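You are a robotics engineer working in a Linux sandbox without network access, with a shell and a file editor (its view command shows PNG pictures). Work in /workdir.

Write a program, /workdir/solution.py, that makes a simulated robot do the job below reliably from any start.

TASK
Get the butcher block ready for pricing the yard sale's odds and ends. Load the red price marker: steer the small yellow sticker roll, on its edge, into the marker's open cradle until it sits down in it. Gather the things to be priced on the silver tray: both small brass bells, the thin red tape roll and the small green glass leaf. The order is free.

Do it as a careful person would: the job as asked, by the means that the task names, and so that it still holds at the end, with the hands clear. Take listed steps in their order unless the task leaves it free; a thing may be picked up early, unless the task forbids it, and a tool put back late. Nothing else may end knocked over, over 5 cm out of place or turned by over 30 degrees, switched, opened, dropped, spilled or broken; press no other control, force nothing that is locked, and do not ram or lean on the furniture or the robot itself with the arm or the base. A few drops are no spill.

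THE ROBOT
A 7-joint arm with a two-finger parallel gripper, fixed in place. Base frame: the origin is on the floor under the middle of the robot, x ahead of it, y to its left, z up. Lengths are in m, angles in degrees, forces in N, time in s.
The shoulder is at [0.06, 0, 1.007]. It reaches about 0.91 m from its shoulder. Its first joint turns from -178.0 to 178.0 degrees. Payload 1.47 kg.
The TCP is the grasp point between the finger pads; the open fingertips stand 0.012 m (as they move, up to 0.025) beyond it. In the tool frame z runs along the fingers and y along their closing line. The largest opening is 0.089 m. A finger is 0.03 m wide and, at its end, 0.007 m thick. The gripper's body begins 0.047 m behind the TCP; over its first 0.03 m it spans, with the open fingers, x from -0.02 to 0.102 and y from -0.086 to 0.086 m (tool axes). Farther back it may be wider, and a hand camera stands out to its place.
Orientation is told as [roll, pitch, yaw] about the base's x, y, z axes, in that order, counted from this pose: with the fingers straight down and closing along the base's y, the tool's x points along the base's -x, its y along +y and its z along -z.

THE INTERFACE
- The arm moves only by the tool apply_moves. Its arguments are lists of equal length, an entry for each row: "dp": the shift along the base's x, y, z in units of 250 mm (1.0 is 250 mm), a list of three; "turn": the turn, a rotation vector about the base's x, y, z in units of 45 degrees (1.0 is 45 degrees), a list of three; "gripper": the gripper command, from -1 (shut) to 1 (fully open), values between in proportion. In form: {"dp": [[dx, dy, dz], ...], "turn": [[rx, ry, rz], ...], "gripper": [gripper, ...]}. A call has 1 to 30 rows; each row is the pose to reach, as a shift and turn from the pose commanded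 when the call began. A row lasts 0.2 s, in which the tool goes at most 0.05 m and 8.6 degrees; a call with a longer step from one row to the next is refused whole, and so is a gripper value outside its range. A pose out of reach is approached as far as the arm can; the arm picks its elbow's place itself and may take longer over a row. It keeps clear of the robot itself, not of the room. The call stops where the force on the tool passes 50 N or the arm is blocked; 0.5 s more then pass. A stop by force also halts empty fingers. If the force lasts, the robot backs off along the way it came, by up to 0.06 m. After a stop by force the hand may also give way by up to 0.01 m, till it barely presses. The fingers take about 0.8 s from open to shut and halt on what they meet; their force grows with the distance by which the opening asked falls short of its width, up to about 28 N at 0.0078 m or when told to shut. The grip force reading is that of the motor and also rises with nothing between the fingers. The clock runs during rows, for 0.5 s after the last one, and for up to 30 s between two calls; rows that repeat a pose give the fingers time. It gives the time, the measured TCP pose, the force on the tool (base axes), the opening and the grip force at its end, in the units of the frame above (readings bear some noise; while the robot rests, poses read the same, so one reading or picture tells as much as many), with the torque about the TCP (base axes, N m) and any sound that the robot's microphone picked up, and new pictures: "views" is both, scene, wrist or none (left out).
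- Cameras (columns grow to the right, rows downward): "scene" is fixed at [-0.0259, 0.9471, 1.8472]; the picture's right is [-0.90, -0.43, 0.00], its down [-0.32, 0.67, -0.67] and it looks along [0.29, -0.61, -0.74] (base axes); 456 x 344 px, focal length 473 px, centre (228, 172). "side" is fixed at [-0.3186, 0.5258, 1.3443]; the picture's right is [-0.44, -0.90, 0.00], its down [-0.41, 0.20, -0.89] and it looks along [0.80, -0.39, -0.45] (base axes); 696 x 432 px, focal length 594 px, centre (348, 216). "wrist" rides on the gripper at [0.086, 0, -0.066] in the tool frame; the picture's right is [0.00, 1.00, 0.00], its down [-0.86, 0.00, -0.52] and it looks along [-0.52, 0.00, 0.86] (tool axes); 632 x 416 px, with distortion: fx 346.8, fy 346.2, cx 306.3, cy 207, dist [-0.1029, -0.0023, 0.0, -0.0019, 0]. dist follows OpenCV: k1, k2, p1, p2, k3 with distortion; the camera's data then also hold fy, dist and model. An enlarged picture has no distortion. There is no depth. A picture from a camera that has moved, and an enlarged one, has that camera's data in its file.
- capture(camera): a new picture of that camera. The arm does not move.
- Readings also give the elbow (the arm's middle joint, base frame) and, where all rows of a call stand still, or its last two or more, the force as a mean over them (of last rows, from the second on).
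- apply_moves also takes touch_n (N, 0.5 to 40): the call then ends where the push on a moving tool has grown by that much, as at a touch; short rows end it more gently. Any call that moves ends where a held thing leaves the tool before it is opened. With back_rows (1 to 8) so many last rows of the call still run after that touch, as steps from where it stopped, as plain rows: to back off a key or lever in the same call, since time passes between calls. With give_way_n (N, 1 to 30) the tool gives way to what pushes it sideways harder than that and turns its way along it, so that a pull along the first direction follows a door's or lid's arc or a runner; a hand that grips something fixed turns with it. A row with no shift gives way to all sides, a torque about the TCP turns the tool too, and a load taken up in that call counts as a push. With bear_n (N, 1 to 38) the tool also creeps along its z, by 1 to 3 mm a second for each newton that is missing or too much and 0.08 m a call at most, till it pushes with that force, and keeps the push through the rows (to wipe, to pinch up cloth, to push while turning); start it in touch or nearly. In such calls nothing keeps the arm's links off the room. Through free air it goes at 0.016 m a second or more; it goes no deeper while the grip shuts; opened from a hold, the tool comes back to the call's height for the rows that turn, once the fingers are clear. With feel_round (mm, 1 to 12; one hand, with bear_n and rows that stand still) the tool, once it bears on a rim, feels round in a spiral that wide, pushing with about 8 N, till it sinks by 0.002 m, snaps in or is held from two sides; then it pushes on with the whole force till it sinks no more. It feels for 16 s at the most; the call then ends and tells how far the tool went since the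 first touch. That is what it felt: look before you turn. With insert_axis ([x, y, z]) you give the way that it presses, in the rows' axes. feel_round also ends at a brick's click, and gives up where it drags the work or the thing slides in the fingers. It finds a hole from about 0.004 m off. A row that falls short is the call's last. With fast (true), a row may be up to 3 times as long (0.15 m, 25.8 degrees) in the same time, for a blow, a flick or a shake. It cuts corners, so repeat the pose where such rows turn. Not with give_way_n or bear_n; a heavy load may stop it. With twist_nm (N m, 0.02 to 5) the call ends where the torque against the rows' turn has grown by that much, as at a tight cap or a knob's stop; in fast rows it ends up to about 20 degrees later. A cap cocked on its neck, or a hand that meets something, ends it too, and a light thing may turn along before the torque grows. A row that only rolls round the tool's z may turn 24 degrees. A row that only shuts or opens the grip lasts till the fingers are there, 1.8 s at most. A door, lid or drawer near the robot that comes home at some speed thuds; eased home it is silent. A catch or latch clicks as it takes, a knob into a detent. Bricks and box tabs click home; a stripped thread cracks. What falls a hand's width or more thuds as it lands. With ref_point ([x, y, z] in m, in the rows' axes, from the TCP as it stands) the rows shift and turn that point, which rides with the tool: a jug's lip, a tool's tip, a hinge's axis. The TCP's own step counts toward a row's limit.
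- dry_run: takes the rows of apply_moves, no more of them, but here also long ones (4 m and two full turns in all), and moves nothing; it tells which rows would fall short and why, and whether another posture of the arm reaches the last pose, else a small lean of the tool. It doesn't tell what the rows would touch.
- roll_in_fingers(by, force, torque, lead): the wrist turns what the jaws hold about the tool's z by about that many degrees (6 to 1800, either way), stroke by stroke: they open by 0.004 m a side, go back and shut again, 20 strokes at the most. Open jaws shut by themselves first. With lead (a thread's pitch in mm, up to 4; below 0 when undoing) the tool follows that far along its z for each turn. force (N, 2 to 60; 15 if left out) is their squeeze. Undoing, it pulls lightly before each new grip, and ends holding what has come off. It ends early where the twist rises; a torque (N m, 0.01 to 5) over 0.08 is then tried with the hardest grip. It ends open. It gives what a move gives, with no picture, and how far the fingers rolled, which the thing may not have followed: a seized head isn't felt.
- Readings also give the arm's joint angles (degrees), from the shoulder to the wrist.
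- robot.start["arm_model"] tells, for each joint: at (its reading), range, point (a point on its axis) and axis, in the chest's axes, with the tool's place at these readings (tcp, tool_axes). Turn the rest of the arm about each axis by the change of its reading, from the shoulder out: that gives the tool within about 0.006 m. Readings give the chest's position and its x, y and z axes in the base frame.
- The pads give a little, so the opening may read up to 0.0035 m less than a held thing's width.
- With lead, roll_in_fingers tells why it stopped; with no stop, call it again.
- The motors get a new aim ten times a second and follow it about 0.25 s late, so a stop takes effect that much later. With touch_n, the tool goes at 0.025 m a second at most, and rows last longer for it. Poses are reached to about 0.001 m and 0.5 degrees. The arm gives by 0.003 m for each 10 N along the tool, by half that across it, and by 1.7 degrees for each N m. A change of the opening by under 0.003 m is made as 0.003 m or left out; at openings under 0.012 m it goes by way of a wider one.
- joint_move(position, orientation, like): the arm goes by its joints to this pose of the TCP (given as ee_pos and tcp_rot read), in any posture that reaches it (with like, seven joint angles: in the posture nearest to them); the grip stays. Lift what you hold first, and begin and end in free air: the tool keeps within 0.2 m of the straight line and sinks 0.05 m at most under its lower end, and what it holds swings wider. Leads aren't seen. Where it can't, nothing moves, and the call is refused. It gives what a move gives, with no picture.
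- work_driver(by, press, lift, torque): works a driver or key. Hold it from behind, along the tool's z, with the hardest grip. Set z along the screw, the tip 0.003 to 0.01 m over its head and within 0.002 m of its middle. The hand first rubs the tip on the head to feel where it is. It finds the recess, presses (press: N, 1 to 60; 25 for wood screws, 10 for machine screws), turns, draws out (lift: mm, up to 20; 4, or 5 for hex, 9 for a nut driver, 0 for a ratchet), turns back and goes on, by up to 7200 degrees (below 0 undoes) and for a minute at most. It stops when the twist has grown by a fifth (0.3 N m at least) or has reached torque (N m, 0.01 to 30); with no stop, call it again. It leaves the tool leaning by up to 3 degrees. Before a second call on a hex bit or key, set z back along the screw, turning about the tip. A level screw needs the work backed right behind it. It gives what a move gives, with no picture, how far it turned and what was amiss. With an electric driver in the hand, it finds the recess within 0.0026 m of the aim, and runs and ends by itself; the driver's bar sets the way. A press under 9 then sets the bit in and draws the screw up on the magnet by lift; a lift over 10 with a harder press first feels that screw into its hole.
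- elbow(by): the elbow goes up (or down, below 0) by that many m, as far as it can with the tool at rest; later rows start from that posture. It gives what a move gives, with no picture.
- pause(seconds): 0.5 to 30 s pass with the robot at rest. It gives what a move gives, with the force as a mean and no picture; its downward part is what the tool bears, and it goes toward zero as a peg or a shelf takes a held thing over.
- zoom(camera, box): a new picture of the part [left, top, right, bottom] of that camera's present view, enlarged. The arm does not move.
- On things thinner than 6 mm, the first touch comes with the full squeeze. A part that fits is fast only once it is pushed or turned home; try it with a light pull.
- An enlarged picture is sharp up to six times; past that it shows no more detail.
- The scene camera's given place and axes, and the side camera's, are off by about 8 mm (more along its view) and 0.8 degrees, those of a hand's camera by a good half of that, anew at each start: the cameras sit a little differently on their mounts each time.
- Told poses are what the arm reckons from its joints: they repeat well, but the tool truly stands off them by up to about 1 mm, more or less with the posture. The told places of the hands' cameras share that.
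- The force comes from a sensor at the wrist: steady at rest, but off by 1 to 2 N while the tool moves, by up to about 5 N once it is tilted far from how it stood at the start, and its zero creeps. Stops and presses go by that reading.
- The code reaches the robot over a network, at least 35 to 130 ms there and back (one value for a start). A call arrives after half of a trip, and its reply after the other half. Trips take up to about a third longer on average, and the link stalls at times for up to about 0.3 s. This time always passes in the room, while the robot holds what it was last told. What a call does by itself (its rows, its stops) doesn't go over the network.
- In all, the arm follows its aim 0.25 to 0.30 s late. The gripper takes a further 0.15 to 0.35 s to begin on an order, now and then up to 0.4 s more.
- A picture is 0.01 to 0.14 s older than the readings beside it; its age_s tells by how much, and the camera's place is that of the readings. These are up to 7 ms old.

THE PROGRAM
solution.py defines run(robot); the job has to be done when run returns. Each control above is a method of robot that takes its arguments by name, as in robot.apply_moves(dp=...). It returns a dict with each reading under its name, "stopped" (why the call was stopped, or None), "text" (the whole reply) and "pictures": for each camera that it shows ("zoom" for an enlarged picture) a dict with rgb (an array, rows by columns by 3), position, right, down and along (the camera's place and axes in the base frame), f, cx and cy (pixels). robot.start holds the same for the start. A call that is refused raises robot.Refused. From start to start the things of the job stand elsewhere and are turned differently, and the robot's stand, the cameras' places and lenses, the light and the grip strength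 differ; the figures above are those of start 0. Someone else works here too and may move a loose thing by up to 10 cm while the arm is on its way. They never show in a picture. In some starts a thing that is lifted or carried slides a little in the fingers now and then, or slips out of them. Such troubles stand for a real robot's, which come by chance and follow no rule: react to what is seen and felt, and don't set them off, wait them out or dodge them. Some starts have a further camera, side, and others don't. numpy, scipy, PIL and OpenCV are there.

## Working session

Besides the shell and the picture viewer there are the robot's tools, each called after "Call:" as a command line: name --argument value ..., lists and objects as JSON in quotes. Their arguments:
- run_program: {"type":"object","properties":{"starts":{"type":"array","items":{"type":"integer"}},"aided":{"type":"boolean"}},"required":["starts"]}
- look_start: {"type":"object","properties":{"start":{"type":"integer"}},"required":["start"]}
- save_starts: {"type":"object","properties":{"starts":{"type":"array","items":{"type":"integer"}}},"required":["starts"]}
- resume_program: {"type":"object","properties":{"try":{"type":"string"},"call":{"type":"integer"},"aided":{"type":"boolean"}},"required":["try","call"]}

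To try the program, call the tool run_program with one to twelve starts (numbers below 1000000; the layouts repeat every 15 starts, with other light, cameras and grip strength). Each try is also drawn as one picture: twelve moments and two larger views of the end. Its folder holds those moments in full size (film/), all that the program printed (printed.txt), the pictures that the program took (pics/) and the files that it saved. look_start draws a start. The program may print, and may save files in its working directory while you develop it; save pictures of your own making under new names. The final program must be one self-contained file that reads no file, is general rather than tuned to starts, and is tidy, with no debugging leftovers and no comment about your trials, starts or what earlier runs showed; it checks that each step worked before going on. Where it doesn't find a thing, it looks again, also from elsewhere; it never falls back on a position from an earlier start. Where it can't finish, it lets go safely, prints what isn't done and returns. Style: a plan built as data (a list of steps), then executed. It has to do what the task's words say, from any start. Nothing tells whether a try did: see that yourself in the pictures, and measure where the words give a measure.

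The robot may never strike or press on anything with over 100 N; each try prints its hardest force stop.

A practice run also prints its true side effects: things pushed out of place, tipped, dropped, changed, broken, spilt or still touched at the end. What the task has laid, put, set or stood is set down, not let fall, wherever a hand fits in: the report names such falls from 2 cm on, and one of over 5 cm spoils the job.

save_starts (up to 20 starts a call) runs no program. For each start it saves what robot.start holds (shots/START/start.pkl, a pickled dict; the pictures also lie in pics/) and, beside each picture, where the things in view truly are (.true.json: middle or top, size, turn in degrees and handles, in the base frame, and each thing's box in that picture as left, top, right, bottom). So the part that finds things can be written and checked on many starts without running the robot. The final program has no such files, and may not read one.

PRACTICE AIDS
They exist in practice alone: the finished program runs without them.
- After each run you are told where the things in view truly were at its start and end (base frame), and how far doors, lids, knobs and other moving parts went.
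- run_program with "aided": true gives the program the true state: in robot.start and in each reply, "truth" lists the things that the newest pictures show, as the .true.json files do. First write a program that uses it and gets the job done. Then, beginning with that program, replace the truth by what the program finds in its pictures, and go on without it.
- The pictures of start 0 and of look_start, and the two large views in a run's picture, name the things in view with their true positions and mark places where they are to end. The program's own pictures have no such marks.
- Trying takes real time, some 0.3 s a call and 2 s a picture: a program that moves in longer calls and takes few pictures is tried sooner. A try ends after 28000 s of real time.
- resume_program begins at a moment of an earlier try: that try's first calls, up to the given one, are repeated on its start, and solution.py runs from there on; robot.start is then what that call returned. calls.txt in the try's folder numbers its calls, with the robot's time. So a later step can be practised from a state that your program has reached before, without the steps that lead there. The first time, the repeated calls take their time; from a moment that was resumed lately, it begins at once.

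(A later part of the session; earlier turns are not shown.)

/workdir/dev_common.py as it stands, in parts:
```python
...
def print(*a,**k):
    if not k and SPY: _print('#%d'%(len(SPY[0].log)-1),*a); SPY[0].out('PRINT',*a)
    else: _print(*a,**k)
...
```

View /workdir/runs/012_start76/film.png

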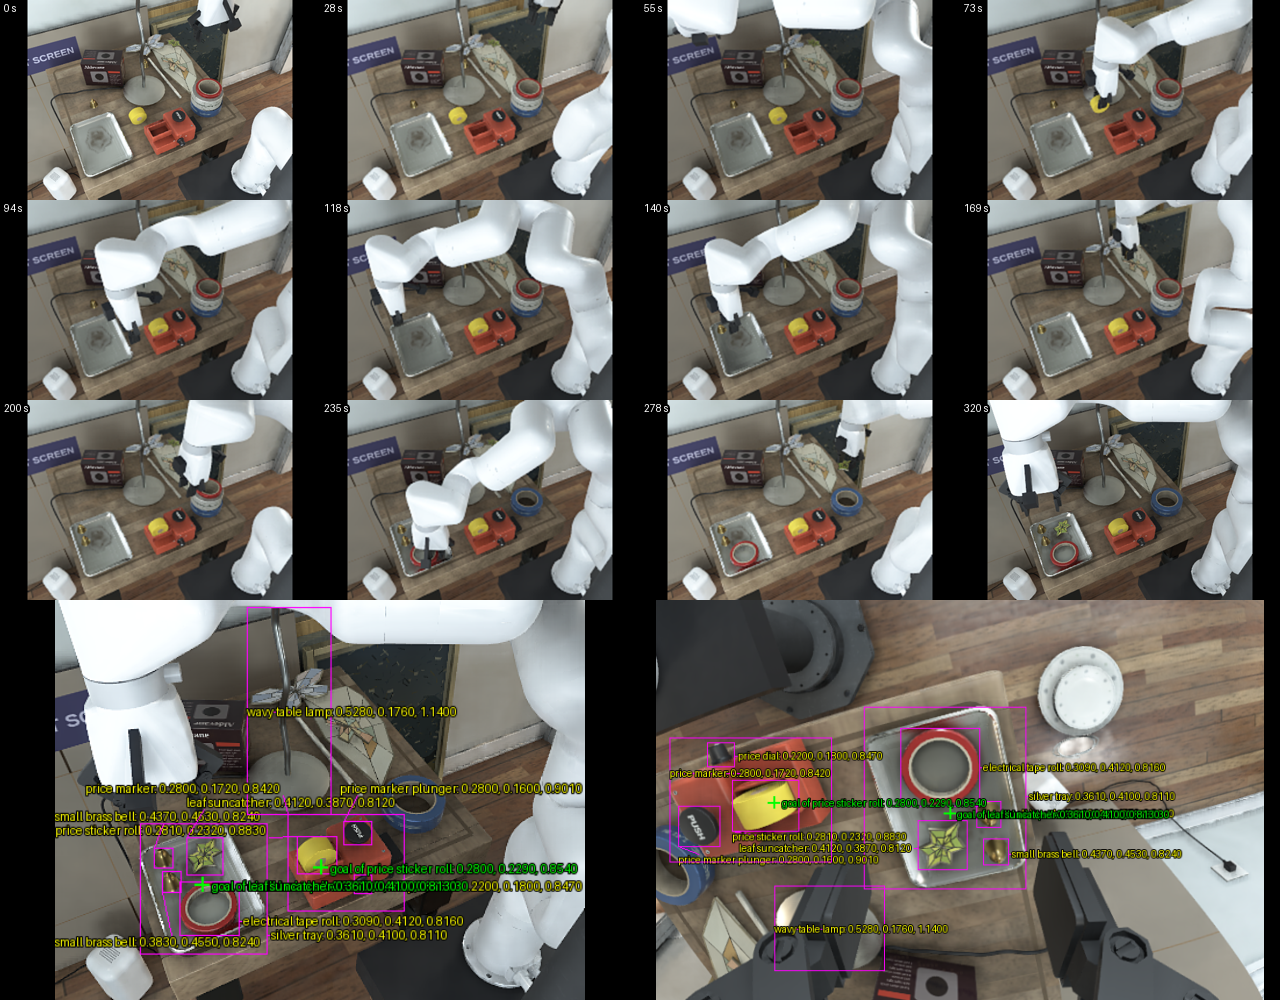

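```bash
cd /workdir && ls runs/012_start76 runs/012_start76/film; cut -c1-210 runs/012_start76/spy.txt | grep -v '^NOTE' | head -130
```

```text
runs/012_start76:
calls.txt
film
film.png
log.pkl
notes.pkl
pics
printed.txt
solution.py
spy.txt

runs/012_start76/film:
00_0s.png
01_28s.png
02_55s.png
03_73s.png
04_94s.png
05_118s.png
06_140s.png
07_169s.png
08_200s.png
09_235s.png
10_278s.png
11_320s.png
   #1 apply t1.8 [0.3639, -0.0321, 1.0963] [0.0, -0.2, 0.0] F [0.2, 0.1, 0.2] w 0.0888 0.0 [76, -61, -42, 122, -38, 107, -141]   
   #2 joint t5.0 [0.4007, -0.0628, 1.1411] [-6.4, -2.7, -33.3] F [0.2, 0.0, 0.2] w 0.0888 0.1 [53, -34, -38, 110, -27, 100, -131] dev 2.3  
   #3 joint t6.3 [0.4717, -0.1076, 1.1245] [-11.8, -7.5, -62.6] F [-0.2, 0.0, -0.7] w 0.0888 0.1 [30, -6, -35, 97, -16, 95, -121] dev 3.3  
   #4 joint t7.4 [0.5272, -0.0701, 1.1158] [-5.1, -1.7, -74.9] F [0.2, 0.0, -0.2] w 0.0888 0.1 [28, 4, -37, 88, -1, 93, -114] dev 11.2  
   #5 joint t8.6 [0.5908, -0.0447, 1.0934] [-0.8, 9.1, -86.8] F [-0.2, 0.1, 0.1] w 0.0888 0.1 [8, 15, -21, 79, 14, 91, -106] dev 0.5  
   #6 joint t10.0 [0.6938, 0.0252, 1.1364] [-0.2, 39.8, -105.1] F [0.0, -0.1, 0.2] w 0.0888 0.2 [-13, 30, 1, 59, 39, 89, -86] dev 1.2  
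   #8 joint t16.6 [0.5632, -0.0911, 1.1062] [-0.3, 33.2, -95.6] F [-0.2, 0.3, 0.1] w 0.0888 0.0 [-14, 14, -13, 82, 34, 98, -111] dev 2.7  
   #9 joint t17.8 [0.4417, -0.0917, 1.1366] [0.1, 39.9, -75.0] F [0.0, -0.6, 0.1] w 0.0888 0.1 [-19, 5, -14, 88, 30, 116, -132] dev 8.7  
   #11 joint t27.6 [0.4248, -0.061, 1.103] [-23.1, -9.6, -164.7] F [0.3, -0.2, 0.0] w 0.0888 0.1 [2, -4, -21, 99, 13, 106, -30] dev 2.9  
   #12 joint t30.4 [0.419, -0.0434, 1.074] [11.6, -7.5, 105.1] F [0.0, 0.0, 0.2] w 0.0888 0.1 [29, -13, -33, 109, -4, 95, 72] dev 0.9  
   #13 joint t31.6 [0.3507, -0.0103, 1.1046] [7.9, -6.8, 100.6] F [0.1, 0.4, -0.3] w 0.0888 0.0 [28, -31, -24, 119, -6, 98, 87] dev 5.1  
   #14 joint t32.7 [0.2893, 0.0287, 1.1228] [3.8, -1.3, 104.2] F [0.6, -0.3, 0.2] w 0.0888 0.0 [32, -45, -14, 126, -8, 102, 97] dev 5.2  
   #15 joint t34.2 [0.1703, 0.3206, 1.1716] [-18.6, -1.1, 158.7] F [0.1, -0.2, -0.3] w 0.0888 0.1 [62, -39, 5, 123, 5, 78, 88] dev 1.4  
   #16 joint t35.5 [0.2225, 0.3215, 1.1451] [-0.3, 14.0, 141.6] F [-0.1, -0.3, 0.1] w 0.0888 0.1 [70, -18, 2, 106, -13, 96, 110] dev 1.2  
   #17 joint t36.8 [0.2714, 0.3292, 1.1367] [-0.1, 39.9, 119.8] F [0.0, 0.0, -0.2] w 0.0888 0.1 [69, 4, 8, 89, -30, 115, 130] dev 10.5  
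   #19 joint t45.0 [0.4091, 0.4398, 1.1484] [-6.4, 33.8, 157.0] F [-0.4, -0.3, -0.1] w 0.0888 0.1 [76, 8, -13, 86, -32, 78, 89] dev 1.4  
   #20 joint t46.1 [0.5272, 0.4013, 1.1358] [0.3, 39.6, 165.0] F [0.1, 0.4, -0.5] w 0.0888 0.1 [67, 14, -17, 83, -34, 69, 75] dev 4.5  
   #22 apply t55.4 [0.527, 0.4013, 1.1361] [0.1, 39.7, 164.9] F [-0.3, 0.3, -0.3] w 0.0547 0.1 [67, 14, -17, 84, -34, 69, 75]   mean force: [-0.2, 0.25, -0.29]
   #23 joint t59.8 [0.3571, 0.4068, 0.9824] [-2.0, 13.9, 149.1] F [-0.3, 0.1, -0.2] w 0.0547 0.1 [69, 4, -10, 111, -15, 64, 96] dev 2.8  
   #24 joint t61.0 [0.3112, 0.3134, 0.8925] [7.8, 1.8, 127.4] F [0.7, -0.2, 0.0] w 0.0547 0.0 [64, -2, -13, 130, 0, 59, 104] dev 3.5  
   #25 joint t62.1 [0.3916, 0.242, 0.9328] [-0.1, -10.2, 87.4] F [0.4, -0.2, -0.1] w 0.0547 0.1 [53, -14, -19, 139, 5, 49, 123] dev 0.7  
   #27 apply t65.5 [0.3901, 0.2491, 0.8989] [-0.1, -9.9, 89.2] F [-0.2, -0.3, -0.1] w 0.0547 0.0 [53, -10, -19, 141, 7, 43, 120]   
   #28 apply t67.3 [0.3899, 0.2538, 0.8707] [-0.1, -9.9, 89.2] F [0.3, -0.3, -0.2] w 0.0547 0.2 [54, -6, -19, 142, 10, 38, 118]   
   #29 apply t70.1 [0.3901, 0.256, 0.8582] [-0.1, -9.9, 89.2] F [0.2, -0.4, 0.2] w 0.0547 0.1 [54, -4, -19, 143, 12, 36, 117]   
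SHORT -0.5 None
   #30 apply t71.7 [0.3901, 0.256, 0.8586] [-0.1, -9.9, 89.2] F [0.1, -0.2, 0.2] w 0.03 26.9 [54, -4, -19, 142, 12, 36, 117]   mean force: [0.28, -0.26, 0.15]
   #31 apply t73.3 [0.3895, 0.2449, 0.9181] [-0.1, -9.9, 89.2] F [0.1, -0.4, -0.2] w 0.03 26.9 [51, -12, -18, 140, 6, 46, 121]   
   #32 joint t75.1 [0.3559, 0.318, 0.9213] [-6.9, -12.6, 95.2] F [0.0, 0.0, 0.1] w 0.03 27.4 [59, -12, -13, 142, 4, 37, 128] dev 5.1  
   #33 joint t76.3 [0.2678, 0.3144, 0.9482] [-1.7, -5.0, 99.1] F [0.2, -0.4, -0.4] w 0.03 26.9 [66, -21, -10, 142, -2, 54, 138] dev 4.0  
   #34 joint t77.4 [0.2813, 0.2321, 0.9731] [0.1, 5.0, 89.9] F [0.2, -0.7, -0.7] w 0.03 26.3 [51, -26, -2, 140, -4, 70, 141] dev 2.9  
   #36 apply t79.7 [0.2808, 0.2315, 0.9478] [0.0, 5.1, 90.0] F [0.0, -0.3, -0.1] w 0.03 27.1 [50, -25, -2, 144, -4, 65, 141]   
   #37 apply t81.4 [0.2808, 0.2317, 0.9199] [0.0, 5.1, 90.0] F [0.0, -0.1, -0.3] w 0.03 26.8 [50, -23, -1, 147, -4, 60, 141]   
   #38 apply t84.5 [0.2808, 0.2317, 0.9086] [0.0, 5.1, 90.0] F [0.2, -0.2, 0.5] w 0.03 27.2 [50, -22, -1, 148, -4, 58, 141]  stopped in row 12: the force on the tool changed by as much as was asked; the command
SHORT 0.8 sticker roll
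   #39 apply t85.9 [0.2808, 0.2317, 0.9086] [0.0, 5.1, 90.0] F [0.1, 0.0, 0.1] w 0.0448 0.0 [50, -22, -1, 148, -4, 58, 141]   mean force: [0.1, -0.04, 0.4]
   #40 apply t87.5 [0.2808, 0.2318, 0.974] [-0.1, 5.0, 90.0] F [-0.2, -0.3, -0.2] w 0.0448 0.1 [49, -27, 0, 140, -4, 70, 140]   
   #42 apply t89.1 [0.2807, 0.2318, 0.9736] [0.0, 5.1, 90.0] F [0.0, -0.4, -0.3] w 0.048 0.1 [49, -27, 0, 140, -4, 70, 140]   mean force: [0.02, -0.3, -0.1]
   #43 joint t93.9 [0.2647, 0.3304, 0.9487] [8.6, 0.6, 92.9] F [0.5, -0.1, 0.3] w 0.048 0.0 [64, -10, -9, 130, 6, 66, 140] dev 5.5  
   #44 joint t95.9 [0.2421, 0.4198, 0.908] [10.8, 0.1, 93.9] F [0.3, -0.3, 0.4] w 0.048 0.1 [84, 6, -23, 119, 13, 61, 141] dev 3.2  
   #45 joint t97.4 [0.5311, 0.3743, 0.9036] [0.0, -5.1, 60.1] F [0.2, 0.1, -0.1] w 0.048 0.1 [72, 32, -42, 94, 27, 59, 141] dev 2.8  
   #47 apply t100.8 [0.5306, 0.3782, 0.869] [0.0, -5.0, 60.1] F [-0.1, 0.0, 0.3] w 0.048 0.2 [71, 34, -40, 96, 29, 55, 140]   
   #48 apply t102.6 [0.5319, 0.3809, 0.8406] [0.0, -5.0, 60.0] F [-0.2, -0.5, 0.2] w 0.048 0.1 [70, 37, -39, 96, 31, 52, 139]   
   #49 apply t105.5 [0.5323, 0.3818, 0.8296] [0.0, -5.0, 60.1] F [0.2, 0.3, 0.4] w 0.048 0.0 [70, 38, -38, 97, 32, 51, 139]  stopped in row 12: the force on the tool changed by as much as was asked; the command
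SHORT 0.6 None
   #50 apply t107.2 [0.5332, 0.3814, 0.8315] [0.0, -5.1, 60.0] F [0.9, -1.2, 2.7] w 0.03 27.0 [70, 38, -38, 96, 32, 51, 139]   mean force: [0.41, -0.55, 1.99]
   #51 apply t108.8 [0.5298, 0.3772, 0.8899] [0.0, -5.1, 60.1] F [0.1, -0.3, -0.3] w 0.03 26.7 [71, 32, -41, 95, 27, 57, 141]   
   #52 joint t117.6 [0.4336, 0.4541, 0.9012] [-0.1, -5.1, 89.8] F [0.3, -0.1, -0.1] w 0.03 26.9 [67, 24, -21, 98, 14, 56, 131] dev 1.5  
   #54 apply t121.1 [0.4342, 0.4542, 0.8768] [-0.1, -5.1, 88.9] F [0.0, -0.1, 0.0] w 0.03 26.5 [67, 26, -20, 100, 15, 52, 131]   
   #55 apply t122.8 [0.4348, 0.454, 0.8485] [0.0, -5.1, 88.8] F [0.0, 0.2, -0.3] w 0.03 26.7 [66, 29, -19, 101, 16, 49, 130]   
   #56 apply t125.9 [0.435, 0.454, 0.8365] [0.0, -5.1, 88.9] F [0.2, -0.2, 0.6] w 0.03 26.7 [66, 30, -19, 102, 17, 47, 130]  stopped in row 13: the force on the tool changed by as much as was asked; the command
SHORT 0.0 first bell
   #57 apply t127.4 [0.4346, 0.4541, 0.8365] [0.0, -5.1, 88.8] F [-1.5, -0.4, 0.4] w 0.0444 0.0 [66, 30, -19, 102, 17, 47, 130]   mean force: [-0.88, -0.42, 0.4]
   #58 apply t129.0 [0.4344, 0.4545, 0.9022] [-0.1, -5.1, 88.9] F [0.2, -0.2, 0.1] w 0.0448 0.0 [67, 24, -20, 98, 14, 56, 132]   
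   #60 apply t130.2 [0.4345, 0.4545, 0.9019] [-0.1, -5.1, 88.9] F [0.2, -0.2, 0.1] w 0.0476 0.1 [67, 24, -20, 98, 14, 56, 132]   mean force: [0.22, -0.27, 0.18]
   #61 joint t140.3 [0.3906, 0.4234, 0.8956] [2.3, -7.9, 101.5] F [0.4, 0.2, 0.3] w 0.0476 0.1 [52, 15, -2, 111, 11, 51, 121] dev 1.4  
   #62 joint t141.5 [0.3433, 0.3906, 0.8933] [0.5, -8.0, 117.0] F [0.0, -0.2, -0.1] w 0.0476 0.0 [37, 6, 14, 124, 8, 48, 109] dev 1.0  
   #63 joint t142.6 [0.3962, 0.2566, 0.897] [-4.7, -2.9, 117.2] F [-0.2, -0.1, 0.4] w 0.0476 0.1 [23, -7, 14, 138, 6, 44, 96] dev 1.2  
   #64 joint t143.9 [0.4009, 0.1216, 0.8878] [-7.6, 4.3, 116.8] F [0.1, -0.3, 0.2] w 0.0476 0.1 [6, -20, 16, 153, 3, 39, 82] dev 0.9  
   #65 joint t145.9 [0.5197, 0.0366, 0.8967] [-9.4, 11.0, 109.6] F [0.4, -0.3, 0.5] w 0.0476 0.0 [-6, -3, 13, 137, -14, 36, 87] dev 10.9  
   #66 joint t147.1 [0.5929, 0.0622, 0.8937] [-12.5, 7.8, 108.5] F [-0.1, 0.0, 0.3] w 0.0476 0.1 [-21, 11, 30, 123, -18, 36, 92] dev 1.0  
   #67 joint t148.3 [0.6656, 0.076, 0.8964] [-17.6, 1.1, 105.2] F [-0.2, -0.2, 0.1] w 0.0476 0.0 [-26, 24, 36, 109, -20, 35, 95] dev 4.2  
   #68 joint t150.3 [0.6567, 0.1123, 0.8878] [-7.8, -2.1, 107.1] F [-0.4, -0.1, 0.1] w 0.0476 0.1 [-29, 34, 48, 98, -28, 53, 100] dev 6.0  
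   #69 joint t151.5 [0.6526, 0.1099, 0.9049] [0.0, -5.0, 105.1] F [0.3, 0.0, 0.8] w 0.048 0.2 [-34, 45, 60, 86, -35, 71, 105] dev 6.8  
   #71 apply t153.8 [0.6506, 0.1115, 0.8684] [0.2, -5.0, 105.1] F [0.0, -0.3, 0.5] w 0.0476 0.1 [-33, 47, 58, 89, -36, 67, 106]   
   #72 apply t155.6 [0.6502, 0.1131, 0.8405] [0.2, -5.0, 105.1] F [0.2, 0.0, 0.1] w 0.0476 0.1 [-33, 49, 57, 90, -39, 64, 107]   
   #73 apply t158.7 [0.6502, 0.1152, 0.8301] [0.1, -4.9, 105.1] F [0.0, -0.5, 0.6] w 0.0476 0.1 [-32, 50, 56, 91, -40, 63, 108]  stopped in row 13: the force on the tool changed by as much as was asked; the com
SHORT 1.0 None
   #74 apply t160.3 [0.6505, 0.1142, 0.8315] [-0.1, -4.8, 105.1] F [-0.3, -0.5, 3.2] w 0.03 26.9 [-32, 50, 56, 91, -40, 63, 108]   mean force: [-0.03, -0.4, 2.43]
   #75 apply t162.0 [0.6507, 0.1093, 0.8896] [0.0, -4.9, 105.1] F [0.1, -0.1, -0.8] w 0.03 26.7 [-33, 45, 58, 88, -35, 68, 105]   
   #76 joint t168.7 [0.6051, 0.0318, 0.882] [2.6, 1.7, 95.8] F [0.2, -0.3, -0.2] w 0.03 26.5 [-33, 28, 44, 102, -23, 62, 104] dev 4.9  
   #77 joint t169.8 [0.5469, -0.064, 0.8874] [1.7, 6.0, 80.7] F [0.2, -0.4, -0.6] w 0.03 26.9 [-36, 13, 33, 117, -15, 56, 104] dev 3.3  
   #78 joint t171.9 [0.4845, -0.0385, 0.9012] [1.8, 9.2, 78.5] F [0.2, -0.4, -0.2] w 0.03 26.9 [-21, -1, 19, 129, -10, 56, 106] dev 9.4  
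   #79 joint t173.5 [0.4333, 0.0605, 0.9192] [1.5, 7.3, 83.6] F [0.3, -0.1, -0.4] w 0.03 26.9 [18, -11, -5, 137, -9, 59, 114] dev 0.4  
   #80 joint t174.9 [0.352, 0.1452, 0.9191] [6.2, 1.1, 90.4] F [0.2, -0.4, -0.3] w 0.03 27.0 [46, -21, -20, 144, -6, 62, 121] dev 5.1  
   #81 joint t176.4 [0.3549, 0.3235, 0.9038] [0.6, -3.9, 94.1] F [0.1, -0.2, -0.4] w 0.03 27.2 [76, -3, -29, 132, 2, 49, 131] dev 1.7  
   #82 joint t177.9 [0.384, 0.4547, 0.9015] [-0.3, -4.8, 74.2] F [0.3, -0.2, -0.5] w 0.03 27.2 [92, 22, -42, 107, 20, 53, 146] dev 3.0  
   #84 apply t180.3 [0.3823, 0.4549, 0.876] [-0.2, -4.8, 74.2] F [0.1, -0.2, -0.6] w 0.03 27.4 [91, 24, -40, 108, 22, 50, 145]   
   #85 apply t182.1 [0.3819, 0.4543, 0.8488] [-0.3, -4.8, 74.2] F [0.2, 0.0, -0.1] w 0.03 26.9 [89, 27, -39, 110, 25, 47, 143]   
   #86 apply t185.2 [0.3824, 0.4544, 0.8363] [-0.2, -4.7, 74.2] F [-0.3, -0.1, 0.5] w 0.03 26.5 [88, 28, -38, 110, 26, 45, 143]  stopped in row 13: the force on the tool changed by as much as was asked; the com
SHORT -0.2 second bell
   #87 apply t186.7 [0.3824, 0.4544, 0.8362] [-0.2, -4.7, 74.2] F [-0.1, -0.3, 0.2] w 0.0448 0.1 [88, 28, -38, 110, 26, 45, 143]   mean force: [-0.27, -0.12, 0.21]
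   #88 apply t188.3 [0.3817, 0.4544, 0.902] [-0.2, -4.8, 74.2] F [0.1, -0.3, 0.0] w 0.0448 0.0 [91, 22, -41, 107, 20, 53, 147]   
   #90 apply t189.9 [0.3818, 0.4545, 0.9018] [-0.2, -4.8, 74.2] F [0.3, -0.4, 0.1] w 0.0356 0.1 [91, 22, -41, 107, 20, 53, 147]   mean force: [0.19, -0.32, 0.1]
   #91 joint t193.6 [0.2763, 0.3906, 0.9803] [5.7, -3.2, 90.6] F [0.2, -0.7, -0.1] w 0.0356 0.0 [98, -6, -39, 120, 3, 65, 147] dev 1.1  
   #92 joint t194.9 [0.2093, 0.2986, 1.0189] [5.6, -2.4, 108.4] F [0.1, -0.5, 0.4] w 0.0356 0.1 [98, -31, -31, 133, -10, 76, 145] dev 8.9  
   #93 joint t196.2 [0.1897, 0.2164, 1.018] [-1.7, -1.0, 124.4] F [0.0, -0.2, 0.0] w 0.0356 0.0 [103, -57, -29, 146, -25, 86, 143] dev 11.0  
   #94 joint t200.1 [0.2977, 0.1253, 1.011] [-4.0, -2.5, 91.8] F [-0.3, -0.4, 0.4] w 0.0356 0.1 [69, -56, -29, 147, -25, 80, 143] dev 2.5  
   #95 joint t201.6 [0.3419, -0.0187, 1.0044] [-6.0, -4.4, 59.0] F [-0.2, -0.6, 0.6] w 0.0356 0.1 [34, -54, -28, 149, -24, 74, 141] dev 7.8  
   #96 joint t202.7 [0.3743, -0.0242, 0.9921] [0.0, 0.2, 44.9] F [-0.2, -0.5, 0.1] w 0.0356 0.1 [34, -38, -31, 141, -19, 74, 149] dev 7.1  
   #98 apply t205.5 [0.3735, -0.0258, 0.9568] [0.0, 0.2, 45.0] F [0.3, -0.1, 0.3] w 0.0356 0.0 [33, -36, -33, 146, -20, 67, 149]   
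   #99 apply t207.2 [0.373, -0.0256, 0.9279] [0.0, 0.2, 45.0] F [0.2, 0.0, 0.2] w 0.0356 0.0 [33, -35, -35, 149, -22, 62, 149]   
   #100 apply t210.0 [0.3731, -0.0252, 0.9162] [-0.1, 0.2, 45.0] F [0.0, 0.0, 0.2] w 0.0356 0.0 [33, -34, -36, 151, -22, 60, 149]   
SHORT -0.3 None
   #101 apply t211.7 [0.3733, -0.0255, 0.9167] [-0.1, 0.3, 45.0] F [0.1, -0.9, 1.9] w 0.016 26.9 [33, -34, -35, 151, -22, 60, 149]   mean force: [-0.04, -0.02, 0.66]
   #102 apply t213.4 [0.3727, -0.0251, 0.9769] [-0.1, 0.2, 45.0] F [0.0, -0.3, -0.3] w 0.016 27.1 [33, -38, -32, 143, -20, 71, 149]   heard: thud, thud
   #103 joint t219.6 [0.3545, 0.0747, 0.9579] [4.4, 9.1, -152.9] F [-0.3, -0.2, -0.3] w 0.016 26.9 [44, -46, -25, 155, -25, 60, 9] dev 3.9  
   #104 joint t221.6 [0.3341, 0.1794, 0.9263] [3.6, 0.6, -89.9] F [-0.2, -0.3, -0.6] w 0.016 26.9 [60, -31, -24, 151, -17, 56, -42] dev 2.9  
   #105 joint t223.0 [0.3296, 0.2748, 0.925] [1.6, -0.9, -61.0] F [-0.3, -0.1, -0.4] w 0.016 26.9 [73, -16, -25, 139, -10, 54, -65] dev 3.5  
   #106 joint t225.2 [0.2927, 0.381, 0.9027] [0.1, 0.4, -31.2] F [-0.2, -0.6, -0.6] w 0.016 26.8 [80, 0, -22, 128, 0, 52, -91] dev 2.2  
   #108 apply t227.8 [0.293, 0.3799, 0.8776] [-0.2, 0.3, -29.1] F [-0.2, -0.4, -0.1] w 0.016 27.1 [80, 3, -22, 130, 2, 48, -94]   
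   #109 apply t230.3 [0.292, 0.3804, 0.8497] [-0.2, 0.3, -29.1] F [0.2, -0.5, -0.1] w 0.016 26.7 [79, 6, -21, 132, 4, 43, -95]   
   #110 apply t233.7 [0.2921, 0.3807, 0.8358] [-0.2, 0.3, -29.1] F [0.0, -0.4, 0.3] w 0.016 26.7 [79, 8, -20, 132, 4, 41, -96]  stopped in row 14: the force on the tool changed by as much as was asked; the comm
SHORT -1.9 red tape roll
   #111 apply t235.1 [0.2921, 0.3807, 0.8357] [-0.2, 0.3, -29.1] F [-0.1, -0.3, 0.2] w 0.0304 0.1 [79, 8, -20, 132, 4, 41, -96]   mean force: [-0.1, -0.36, 0.22]
   #112 apply t236.8 [0.292, 0.3805, 0.9007] [-0.1, 0.3, -29.1] F [-0.4, -0.2, 0.5] w 0.0304 0.0 [78, 0, -20, 128, 0, 52, -93]   
   #114 apply t238.7 [0.2921, 0.3805, 0.9005] [-0.2, 0.3, -29.1] F [-0.1, -0.2, 0.1] w 0.0644 0.0 [78, 0, -20, 128, 1, 52, -93]   mean force: [-0.11, -0.27, 0.24]
   #115 joint t245.6 [0.2992, 0.2903, 0.9702] [2.6, -2.4, -28.1] F [0.0, -0.8, -0.1] w 0.0644 0.0 [67, -21, -14, 137, -8, 60, -94] dev 1.8  
   #116 joint t246.9 [0.2996, 0.1894, 1.0146] [5.2, -10.4, -30.0] F [0.0, -0.4, -0.1] w 0.0644 0.0 [58, -42, -10, 146, -17, 69, -95] dev 1.2  
   #117 joint t248.3 [0.3272, -0.0133, 0.9765] [5.8, -5.4, -50.2] F [-0.1, -0.1, 0.4] w 0.0644 0.1 [45, -64, -35, 154, -36, 79, -99] dev 2.6  
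   #118 joint t249.8 [0.3718, -0.0724, 0.9727] [-6.5, -11.8, -90.0] F [-0.1, -0.2, -0.2] w 0.0644 0.0 [33, -30, -32, 139, -27, 77, -75] dev 2.2  
   #119 joint t251.3 [0.4189, -0.1287, 0.9156] [-7.9, -27.4, -126.7] F [0.4, -0.6, 0.0] w 0.0644 0.1 [23, 2, -31, 123, -19, 76, -52] dev 0.6  
   #120 joint t252.4 [0.5172, -0.1399, 0.9502] [7.0, -22.1, -146.7] F [-0.6, -0.2, 0.2] w 0.0644 0.0 [6, 12, -14, 106, -18, 75, -37] dev 1.2  
   #121 joint t253.6 [0.6046, -0.1517, 0.977] [12.3, -9.9, -163.5] F [-0.2, 0.0, 0.4] w 0.0644 0.0 [-10, 21, 0, 89, -16, 74, -22] dev 0.6  
   #122 joint t255.1 [0.7306, -0.0622, 0.9045] [-0.2, 0.0, -149.8] F [0.1, -0.4, 0.3] w 0.0644 0.0 [-16, 47, 19, 60, -14, 75, -29] dev 2.2  
   #124 apply t257.9 [0.7289, -0.0634, 0.8694] [-0.1, 0.0, -149.8] F [0.2, -0.1, 0.4] w 0.0644 0.0 [-17, 48, 19, 64, -15, 70, -29]   
   #125 apply t259.6 [0.7287, -0.0637, 0.8419] [-0.1, 0.0, -149.8] F [0.1, -0.2, 0.3] w 0.0644 0.0 [-17, 50, 18, 67, -15, 66, -28]   
   #126 apply t262.7 [0.729, -0.0631, 0.8303] [-0.2, 0.0, -149.8] F [-0.3, -0.1, 0.8] w 0.0648 0.3 [-17, 50, 18, 67, -15, 65, -28]  stopped in row 13: the force on the tool changed by as much as was asked; the 
SHORT 0.4 None
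   #127 apply t264.7 [0.7296, -0.0631, 0.8338] [-0.3, 0.2, -149.7] F [-0.6, 0.3, 4.0] w 0.048 26.5 [-17, 50, 18, 67, -15, 65, -28]   mean force: [-0.68, 0.37, 3.46]
   #128 apply t266.3 [0.7285, -0.0631, 0.89] [-0.2, 0.1, -149.6] F [-0.2, -0.6, -0.1] w 0.048 26.9 [-16, 47, 19, 63, -14, 72, -29]   
   #129 joint t272.2 [0.6743, -0.0254, 0.8915] [-1.2, 2.8, -178.1] F [-0.1, -0.6, 0.1] w 0.048 26.7 [-23, 32, 26, 89, -14, 59, 4] dev 1.6  
   #130 joint t273.6 [0.5905, 0.0083, 0.8711] [-1.0, 3.9, 154.7] F [0.1, -0.5, 0.1] w 0.048 27.0 [-29, 18, 32, 115, -14, 47, 36] dev 3.9  
   #131 joint t275.0 [0.5457, -0.0305, 0.8994] [6.7, 8.7, 138.9] F [0.3, -0.6, -0.1] w 0.048 27.1 [-6, 6, 7, 122, -15, 51, 52] dev 0.4  
   #132 joint t276.3 [0.5005, -0.0534, 0.9368] [3.2, 10.2, 120.6] F [-0.2, -0.1, 0.4] w 0.048 27.1 [14, -5, -16, 129, -15, 54, 66] dev 5.9  
   #133 joint t277.6 [0.4483, -0.0496, 0.9258] [1.1, -0.5, 104.3] F [0.3, -0.5, 0.0] w 0.048 26.5 [40, -16, -45, 135, -13, 58, 79] dev 5.4  
   #134 joint t279.0 [0.3194, 0.049, 0.9405] [3.3, -8.5, 132.0] F [0.0, -0.3, -0.1] w 0.048 26.7 [53, -45, -40, 150, -21, 75, 78] dev 5.8  
   #135 joint t280.6 [0.2585, 0.1529, 0.9855] [-10.5, 1.3, -162.3] F [0.0, -0.3, -0.3] w 0.048 27.0 [73, -62, -32, 154, -21, 76, 40] dev 6.8  
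   #136 joint t282.1 [0.309, 0.2983, 0.9599] [-4.8, 10.9, -148.3] F [-0.1, 0.0, 0.1] w 0.048 27.5 [88, -29, -36, 144, -22, 50, 35] dev 0.8  
   #137 joint t283.2 [0.3285, 0.3376, 0.9355] [-3.1, 5.2, -170.5] F [-0.3, -0.1, -0.4] w 0.048 27.1 [89, -12, -36, 134, -11, 50, 50] dev 2.8  
   #138 joint t284.4 [0.3428, 0.3852, 0.8998] [0.3, 3.9, 168.3] F [0.0, 0.0, 0.1] w 0.048 26.7 [89, 6, -35, 123, 0, 51, 66] dev 6.5  
```

```bash
cd /workdir && ls runs/012_start76/pics | head -60 | tr '\n' ' '; echo; grep -n 'red tape\|tape stack' runs/012_start76/spy.txt | cut -c1-200; echo; grep -n 'red tape\|tape stack\|heard' runs/012_start86/spy.txt | cut -c1-220; grep -l heard runs/012_*/spy.txt; cat mont2.py
```

```text
000_scene.json 000_scene.png 000_side.json 000_side.png 000_wrist.json 000_wrist.png 008_wrist.json 008_wrist.png 012_wrist.json 012_wrist.png 022_wrist.json 022_wrist.png 026_wrist.json 026_wrist.png 033_wrist.json 033_wrist.png 044_wrist.json 044_wrist.png 052_wrist.json 052_wrist.png 058_wrist.json 058_wrist.png 068_wrist.json 068_wrist.png 075_wrist.json 075_wrist.png 088_wrist.json 088_wrist.png 104_wrist.json 104_wrist.png 111_wrist.json 111_wrist.png 120_wrist.json 120_wrist.png 132_wrist.json 132_wrist.png 139_wrist.json 139_wrist.png 150_wrist.json 150_wrist.png 169_wrist.json 169_wrist.png 176_wrist.json 176_wrist.png 179_wrist.json 179_wrist.png 181_wrist.json 181_wrist.png 184_wrist.json 184_wrist.png 187_wrist.json 187_wrist.png 
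10:NOTE red tape roll [0.3445 0.0046 0.889  0.    ] 0.87/0.84
16:NOTE tape stack [0.3466 0.0079 0.805  0.    ] 0.55/0.69 0.58/1.00
18:NOTE red tape roll [0.3486 0.0035 0.889  0.    ] 0.75/1.00 0.83/0.84
29:NOTE tape stack [0.3437 0.0069 0.805  0.    ] 0.55/1.00 0.70/0.69 0.79/0.74
33:NOTE red tape roll [0.3471 0.0015 0.889  0.    ] 0.87/1.00 0.92/0.84
41:NOTE tape stack [0.3436 0.0075 0.805  0.    ] 0.53/1.00 0.72/0.69 0.81/0.74
45:NOTE red tape roll [0.3474 0.0019 0.889  0.    ] 0.86/1.00 0.92/0.84
133:NOTE red tape roll [0.3467 0.001  0.889  0.    ] 0.84/1.00 0.85/0.84 0.89/0.95
148:SHORT -1.9 red tape roll
149:NOTE red tape roll [0.3103 0.4135 0.805  0.    ] 
152:NOTE red tape roll [0.3077 0.4137 0.81   0.    ] 0.77/0.93
200:NOTE red tape roll [0.3078 0.4136 0.81   0.    ] 0.77/0.93 0.76/1.00
207:NOTE red tape roll [0.3079 0.4136 0.81   0.    ] 0.77/0.93 0.76/1.00 0.76/1.00

9:NOTE tape stack [ 0.4033 -0.0592  0.805   0.    ] 0.55/1.00
35:NOTE tape stack [ 0.3923 -0.0445  0.805   0.    ] 0.69/0.58 0.73/1.00
39:NOTE red tape roll [ 0.3969 -0.0491  0.889   0.    ] 0.80/1.00 0.90/1.00
128:NOTE red tape roll [ 0.3972 -0.0485  0.889   0.    ] 0.82/1.00 0.89/1.00 0.89/0.93
142:SHORT -0.3 red tape roll
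143:NOTE red tape roll [0.3604 0.3613 0.805  0.    ] 
146:NOTE red tape roll [0.3599 0.3628 0.81   0.    ] 0.87/0.93
190:NOTE red tape roll [0.3599 0.3627 0.81   0.    ] 0.87/0.93 0.89/1.00
197:NOTE red tape roll [0.36   0.3627 0.81   0.    ] 0.87/0.93 0.89/1.00 0.76/1.00
runs/012_start76/spy.txt
runs/012_start85/spy.txt
import sys,cv2,pickle,numpy as np
L=pickle.load(open(f'runs/{sys.argv[1]}/log.pkl','rb')); cols=int(sys.argv[2]); W=int(sys.argv[3]); H=W*416//632
have=[i for i,(n,k,r) in enumerate(L) if 'wrist' in (r.get('pictures') or {})]
if len(sys.argv)==4: print(have); sys.exit()
ims=[]
for n in sys.argv[4:]:
    im=cv2.resize(list(L[int(n)][2]['pictures'].values())[-1][ 'rgb'][...,::-1] if int(n) not in have else L[int(n)][2]['pictures']['wrist']['rgb'][...,::-1],(W,H),interpolation=cv2.INTER_AREA).copy(); cv2.putText(im,n,(4,18),0,0.6,(0,255,255),2); ims.append(im)
while len(ims)%cols: ims.append(np.zeros_like(ims[0]))
cv2.imwrite('v/a.png',np.vstack([np.hstack(ims[j:j+cols]) for j in range(0,len(ims),cols)]))
```

View /workdir/runs/012_start86/film.png

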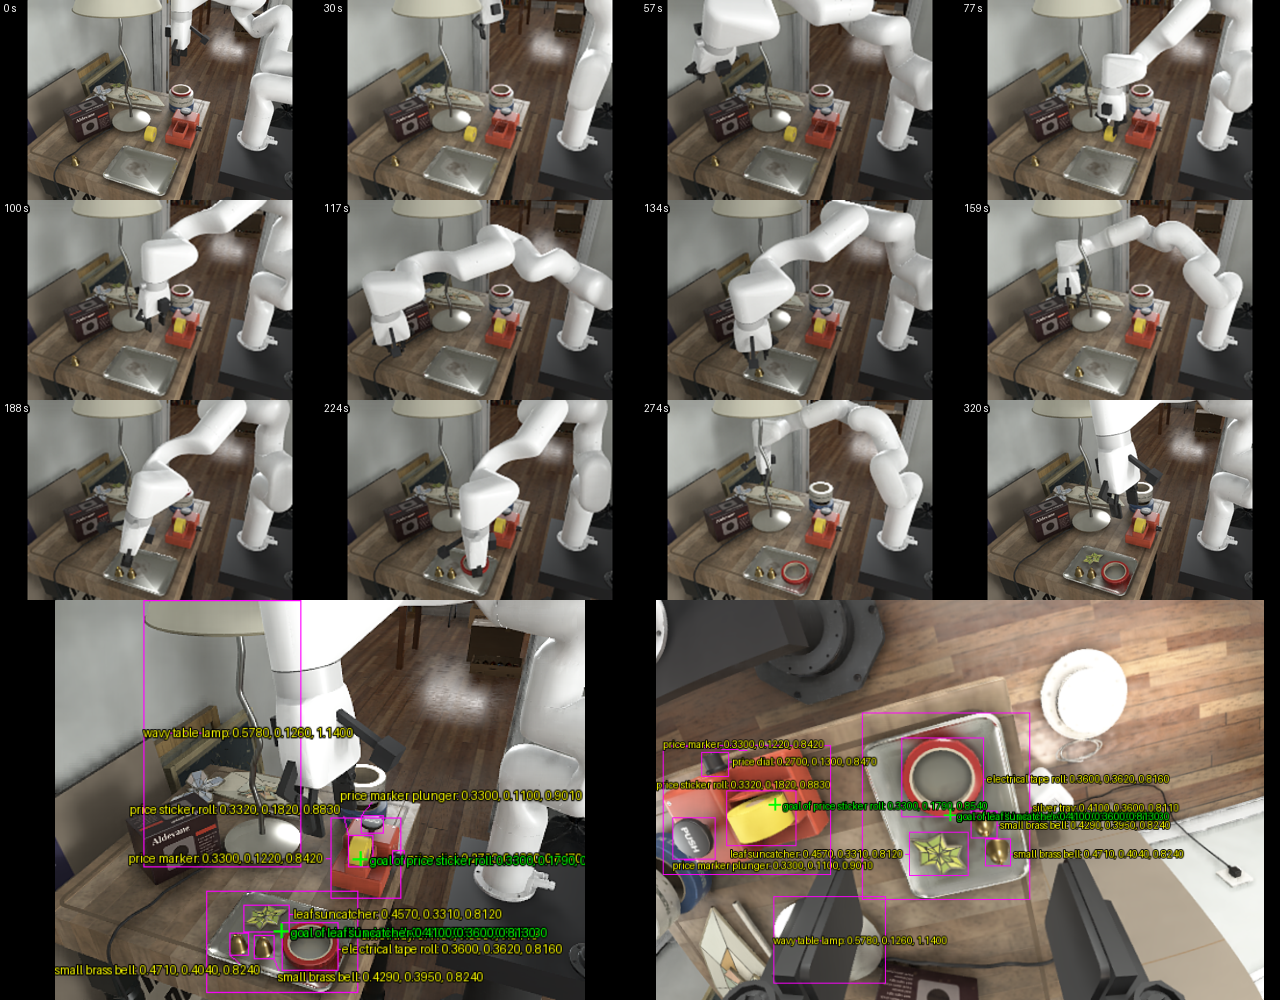

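```bash
cd /workdir && sed -n 120,134p runs/012_start86/spy.txt | cut -c1-200; echo; for s in 76 78 79 80 81 82 83 85 86 87 88 89; do echo -n "$s: "; grep -B0 'w 0.01[4-7]' runs/012_start$s/spy.txt | head -1 | cut -c1-190; done; python3 - <<'EOF'
import cv2,numpy as np,glob
fs=sorted(glob.glob('runs/012_start86/film/*.png'))
ims=[cv2.imread(f) for f in fs]
print(ims[0].shape,fs)
h,w=ims[0].shape[:2]
cr=[cv2.resize(ims[i][int(h*0.35):int(h*0.65),int(w*0.48):int(w*0.72)],None,fx=4,fy=4,interpolation=cv2.INTER_CUBIC) for i in (0,8,10)]
cv2.imwrite('v/a.png',np.hstack(cr))
EOF
```

```text
   #88 apply t188.4 [0.4311, 0.3962, 0.9035] [0.2, 14.9, -165.1] F [-0.5, -0.5, 0.0] w 0.0448 0.0 [28, 11, 22, 119, -20, 40, 48]   
NOTE second bell [0.4297 0.396  0.81   0.    ] 0.72/1.00
   #90 apply t190.0 [0.4311, 0.3962, 0.9034] [0.2, 14.9, -165.1] F [-0.4, -0.5, -0.3] w 0.0356 0.0 [28, 11, 22, 119, -20, 40, 48]   mean force: [-0.25, -0.65, -0.14]
   #91 joint t194.0 [0.4318, 0.2369, 0.9001] [-4.2, 4.8, 114.5] F [0.3, -0.4, -0.2] w 0.0356 0.2 [21, -3, 13, 133, -7, 47, 104] dev 13.9  
   #92 joint t196.1 [0.4321, 0.119, 0.8999] [-1.1, 3.5, 85.1] F [0.1, -0.4, 0.1] w 0.0356 0.1 [-1, -10, 20, 139, 0, 51, 114] dev 0.9  
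   #93 joint t197.3 [0.4865, 0.0069, 0.935] [-18.4, -8.5, 69.8] F [-0.3, -1.2, -0.1] w 0.0356 0.1 [-12, -19, 13, 148, 10, 30, 105] dev 0.4  
   #94 joint t198.5 [0.4551, -0.0368, 0.9595] [-9.8, -7.6, 52.7] F [-0.1, -0.6, 0.0] w 0.0356 0.0 [-15, -22, 8, 144, 6, 46, 117] dev 1.2  
   #95 joint t199.7 [0.4152, -0.0813, 0.991] [0.0, -0.2, 30.1] F [0.1, -0.1, -0.1] w 0.0356 0.0 [-14, -21, 1, 134, 0, 67, 137] dev 1.4  
NOTE red tape roll [ 0.3972 -0.0485  0.889   0.    ] 0.82/1.00 0.89/1.00 0.89/0.93
   #97 apply t202.0 [0.4158, -0.0804, 0.9564] [0.0, -0.2, 30.1] F [-0.1, 0.1, 0.1] w 0.0356 0.0 [-14, -20, 1, 138, 0, 61, 137]   
   #98 apply t204.6 [0.4166, -0.0813, 0.9287] [0.0, -0.2, 30.1] F [0.1, 0.0, 0.2] w 0.0356 0.2 [-14, -18, 1, 142, 0, 56, 137]   
   #99 apply t207.4 [0.4165, -0.0816, 0.9166] [0.0, -0.2, 30.1] F [0.0, 0.0, 0.4] w 0.0356 0.1 [-14, -16, 1, 143, 0, 54, 136]   
SHORT 0.1 None
   #100 apply t208.8 [0.4166, -0.0814, 0.9168] [0.0, -0.2, 30.1] F [0.5, 2.9, 1.4] w 0.0156 29.0 [-14, -16, 1, 143, 1, 54, 136]   mean force: [0.05, -0.03, 0.25]
   #101 apply t210.4 [0.4163, -0.0816, 0.9769] [0.0, -0.2, 30.2] F [0.3, 0.1, -0.5] w 0.016 27.8 [-14, -21, 1, 136, 1, 65, 136]   

76:    #101 apply t211.7 [0.3733, -0.0255, 0.9167] [-0.1, 0.3, 45.0] F [0.1, -0.9, 1.9] w 0.016 26.9 [33, -34, -35, 151, -22, 60, 149]   mean force: [-0.04, -0.02, 0.66]
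78:    #103 apply t220.1 [0.424, 0.0244, 0.9168] [0.0, -0.1, 45.1] F [0.1, 0.3, 0.1] w 0.016 26.0 [-17, -18, 20, 143, 8, 54, 133]   mean force: [0.19, 0.11, 0.01]
79:    #97 apply t222.2 [0.3743, 0.0249, 0.9163] [0.0, -0.1, 45.1] F [0.2, -0.4, 0.1] w 0.016 21.9 [42, -33, -35, 151, -22, 59, 157]   mean force: [0.14, -0.45, 0.01]
80:    #108 apply t249.9 [0.3738, -0.0258, 0.9166] [-0.1, -0.1, 45.0] F [0.0, -0.3, 0.1] w 0.016 28.1 [33, -34, -35, 151, -22, 59, 149]   mean force: [-0.11, -0.22, 0.11]
81:    #111 apply t273.4 [0.2783, 0.0838, 0.9182] [0.1, -10.1, -135.2] F [0.6, 0.3, 0.9] w 0.0163 28.3 [44, -40, -18, 156, -14, 73, -8]   mean force: [0.61, 0.35, 0.82]
82:    #103 apply t228.9 [0.3749, -0.0245, 0.9168] [0.1, -0.1, -134.8] F [0.1, 0.2, 0.8] w 0.0163 27.3 [38, -35, -40, 150, -25, 61, -28]   mean force: [0.02, 0.18, 0.49]
83:    #104 apply t248.8 [0.3729, -0.0761, 0.9161] [0.1, 0.0, 44.9] F [0.2, 0.4, -0.4] w 0.0161 28.2 [-15, -26, 1, 150, 1, 56, 121]   mean force: [0.22, 0.45, -0.39]
85:    #109 apply t263.6 [0.3752, -0.0757, 0.9168] [0.1, -0.1, -135.1] F [0.0, 0.4, 0.2] w 0.0164 28.1 [-15, -25, 2, 150, 1, 55, -59]   mean force: [-0.19, 0.19, 0.17]
86:    #100 apply t208.8 [0.4166, -0.0814, 0.9168] [0.0, -0.2, 30.1] F [0.5, 2.9, 1.4] w 0.0156 29.0 [-14, -16, 1, 143, 1, 54, 136]   mean force: [0.05, -0.03, 0.25]
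87:    #108 apply t216.8 [0.3738, -0.0756, 0.9162] [0.0, 0.0, -134.8] F [0.2, 0.3, -0.2] w 0.0161 24.1 [-12, -26, -2, 150, -1, 55, -58]   mean force: [0.07, 0.15, -0.04]
88:    #103 apply t215.8 [0.4251, -0.025, 0.9169] [0.0, 0.0, -135.1] F [-0.1, -0.3, 0.0] w 0.016 21.4 [-3, -16, -1, 142, 0, 54, -48]   mean force: [0.2, -0.19, -0.01]
89:    #115 apply t254.0 [0.4244, -0.0251, 0.9161] [0.2, 0.0, -135.0] F [0.8, 0.1, -0.1] w 0.0161 24.7 [-5, -16, 1, 143, 0, 54, -49]   mean force: [0.59, 0.14, 0.01]
(400, 640, 3) ['runs/012_start86/film/00_0s.png', 'runs/012_start86/film/01_30s.png', 'runs/012_start86/film/02_57s.png', 'runs/012_start86/film/03_77s.png', 'runs/012_start86/film/04_100s.png', 'runs/012_start86/film/05_117s.png', 'runs/012_start86/film/06_134s.png', 'runs/012_start86/film/07_159s.png', 'runs/012_start86/film/08_188s.png', 'runs/012_start86/film/09_224s.png', 'runs/012_start86/film/10_274s.png', 'runs/012_start86/film/11_320s.png']
```

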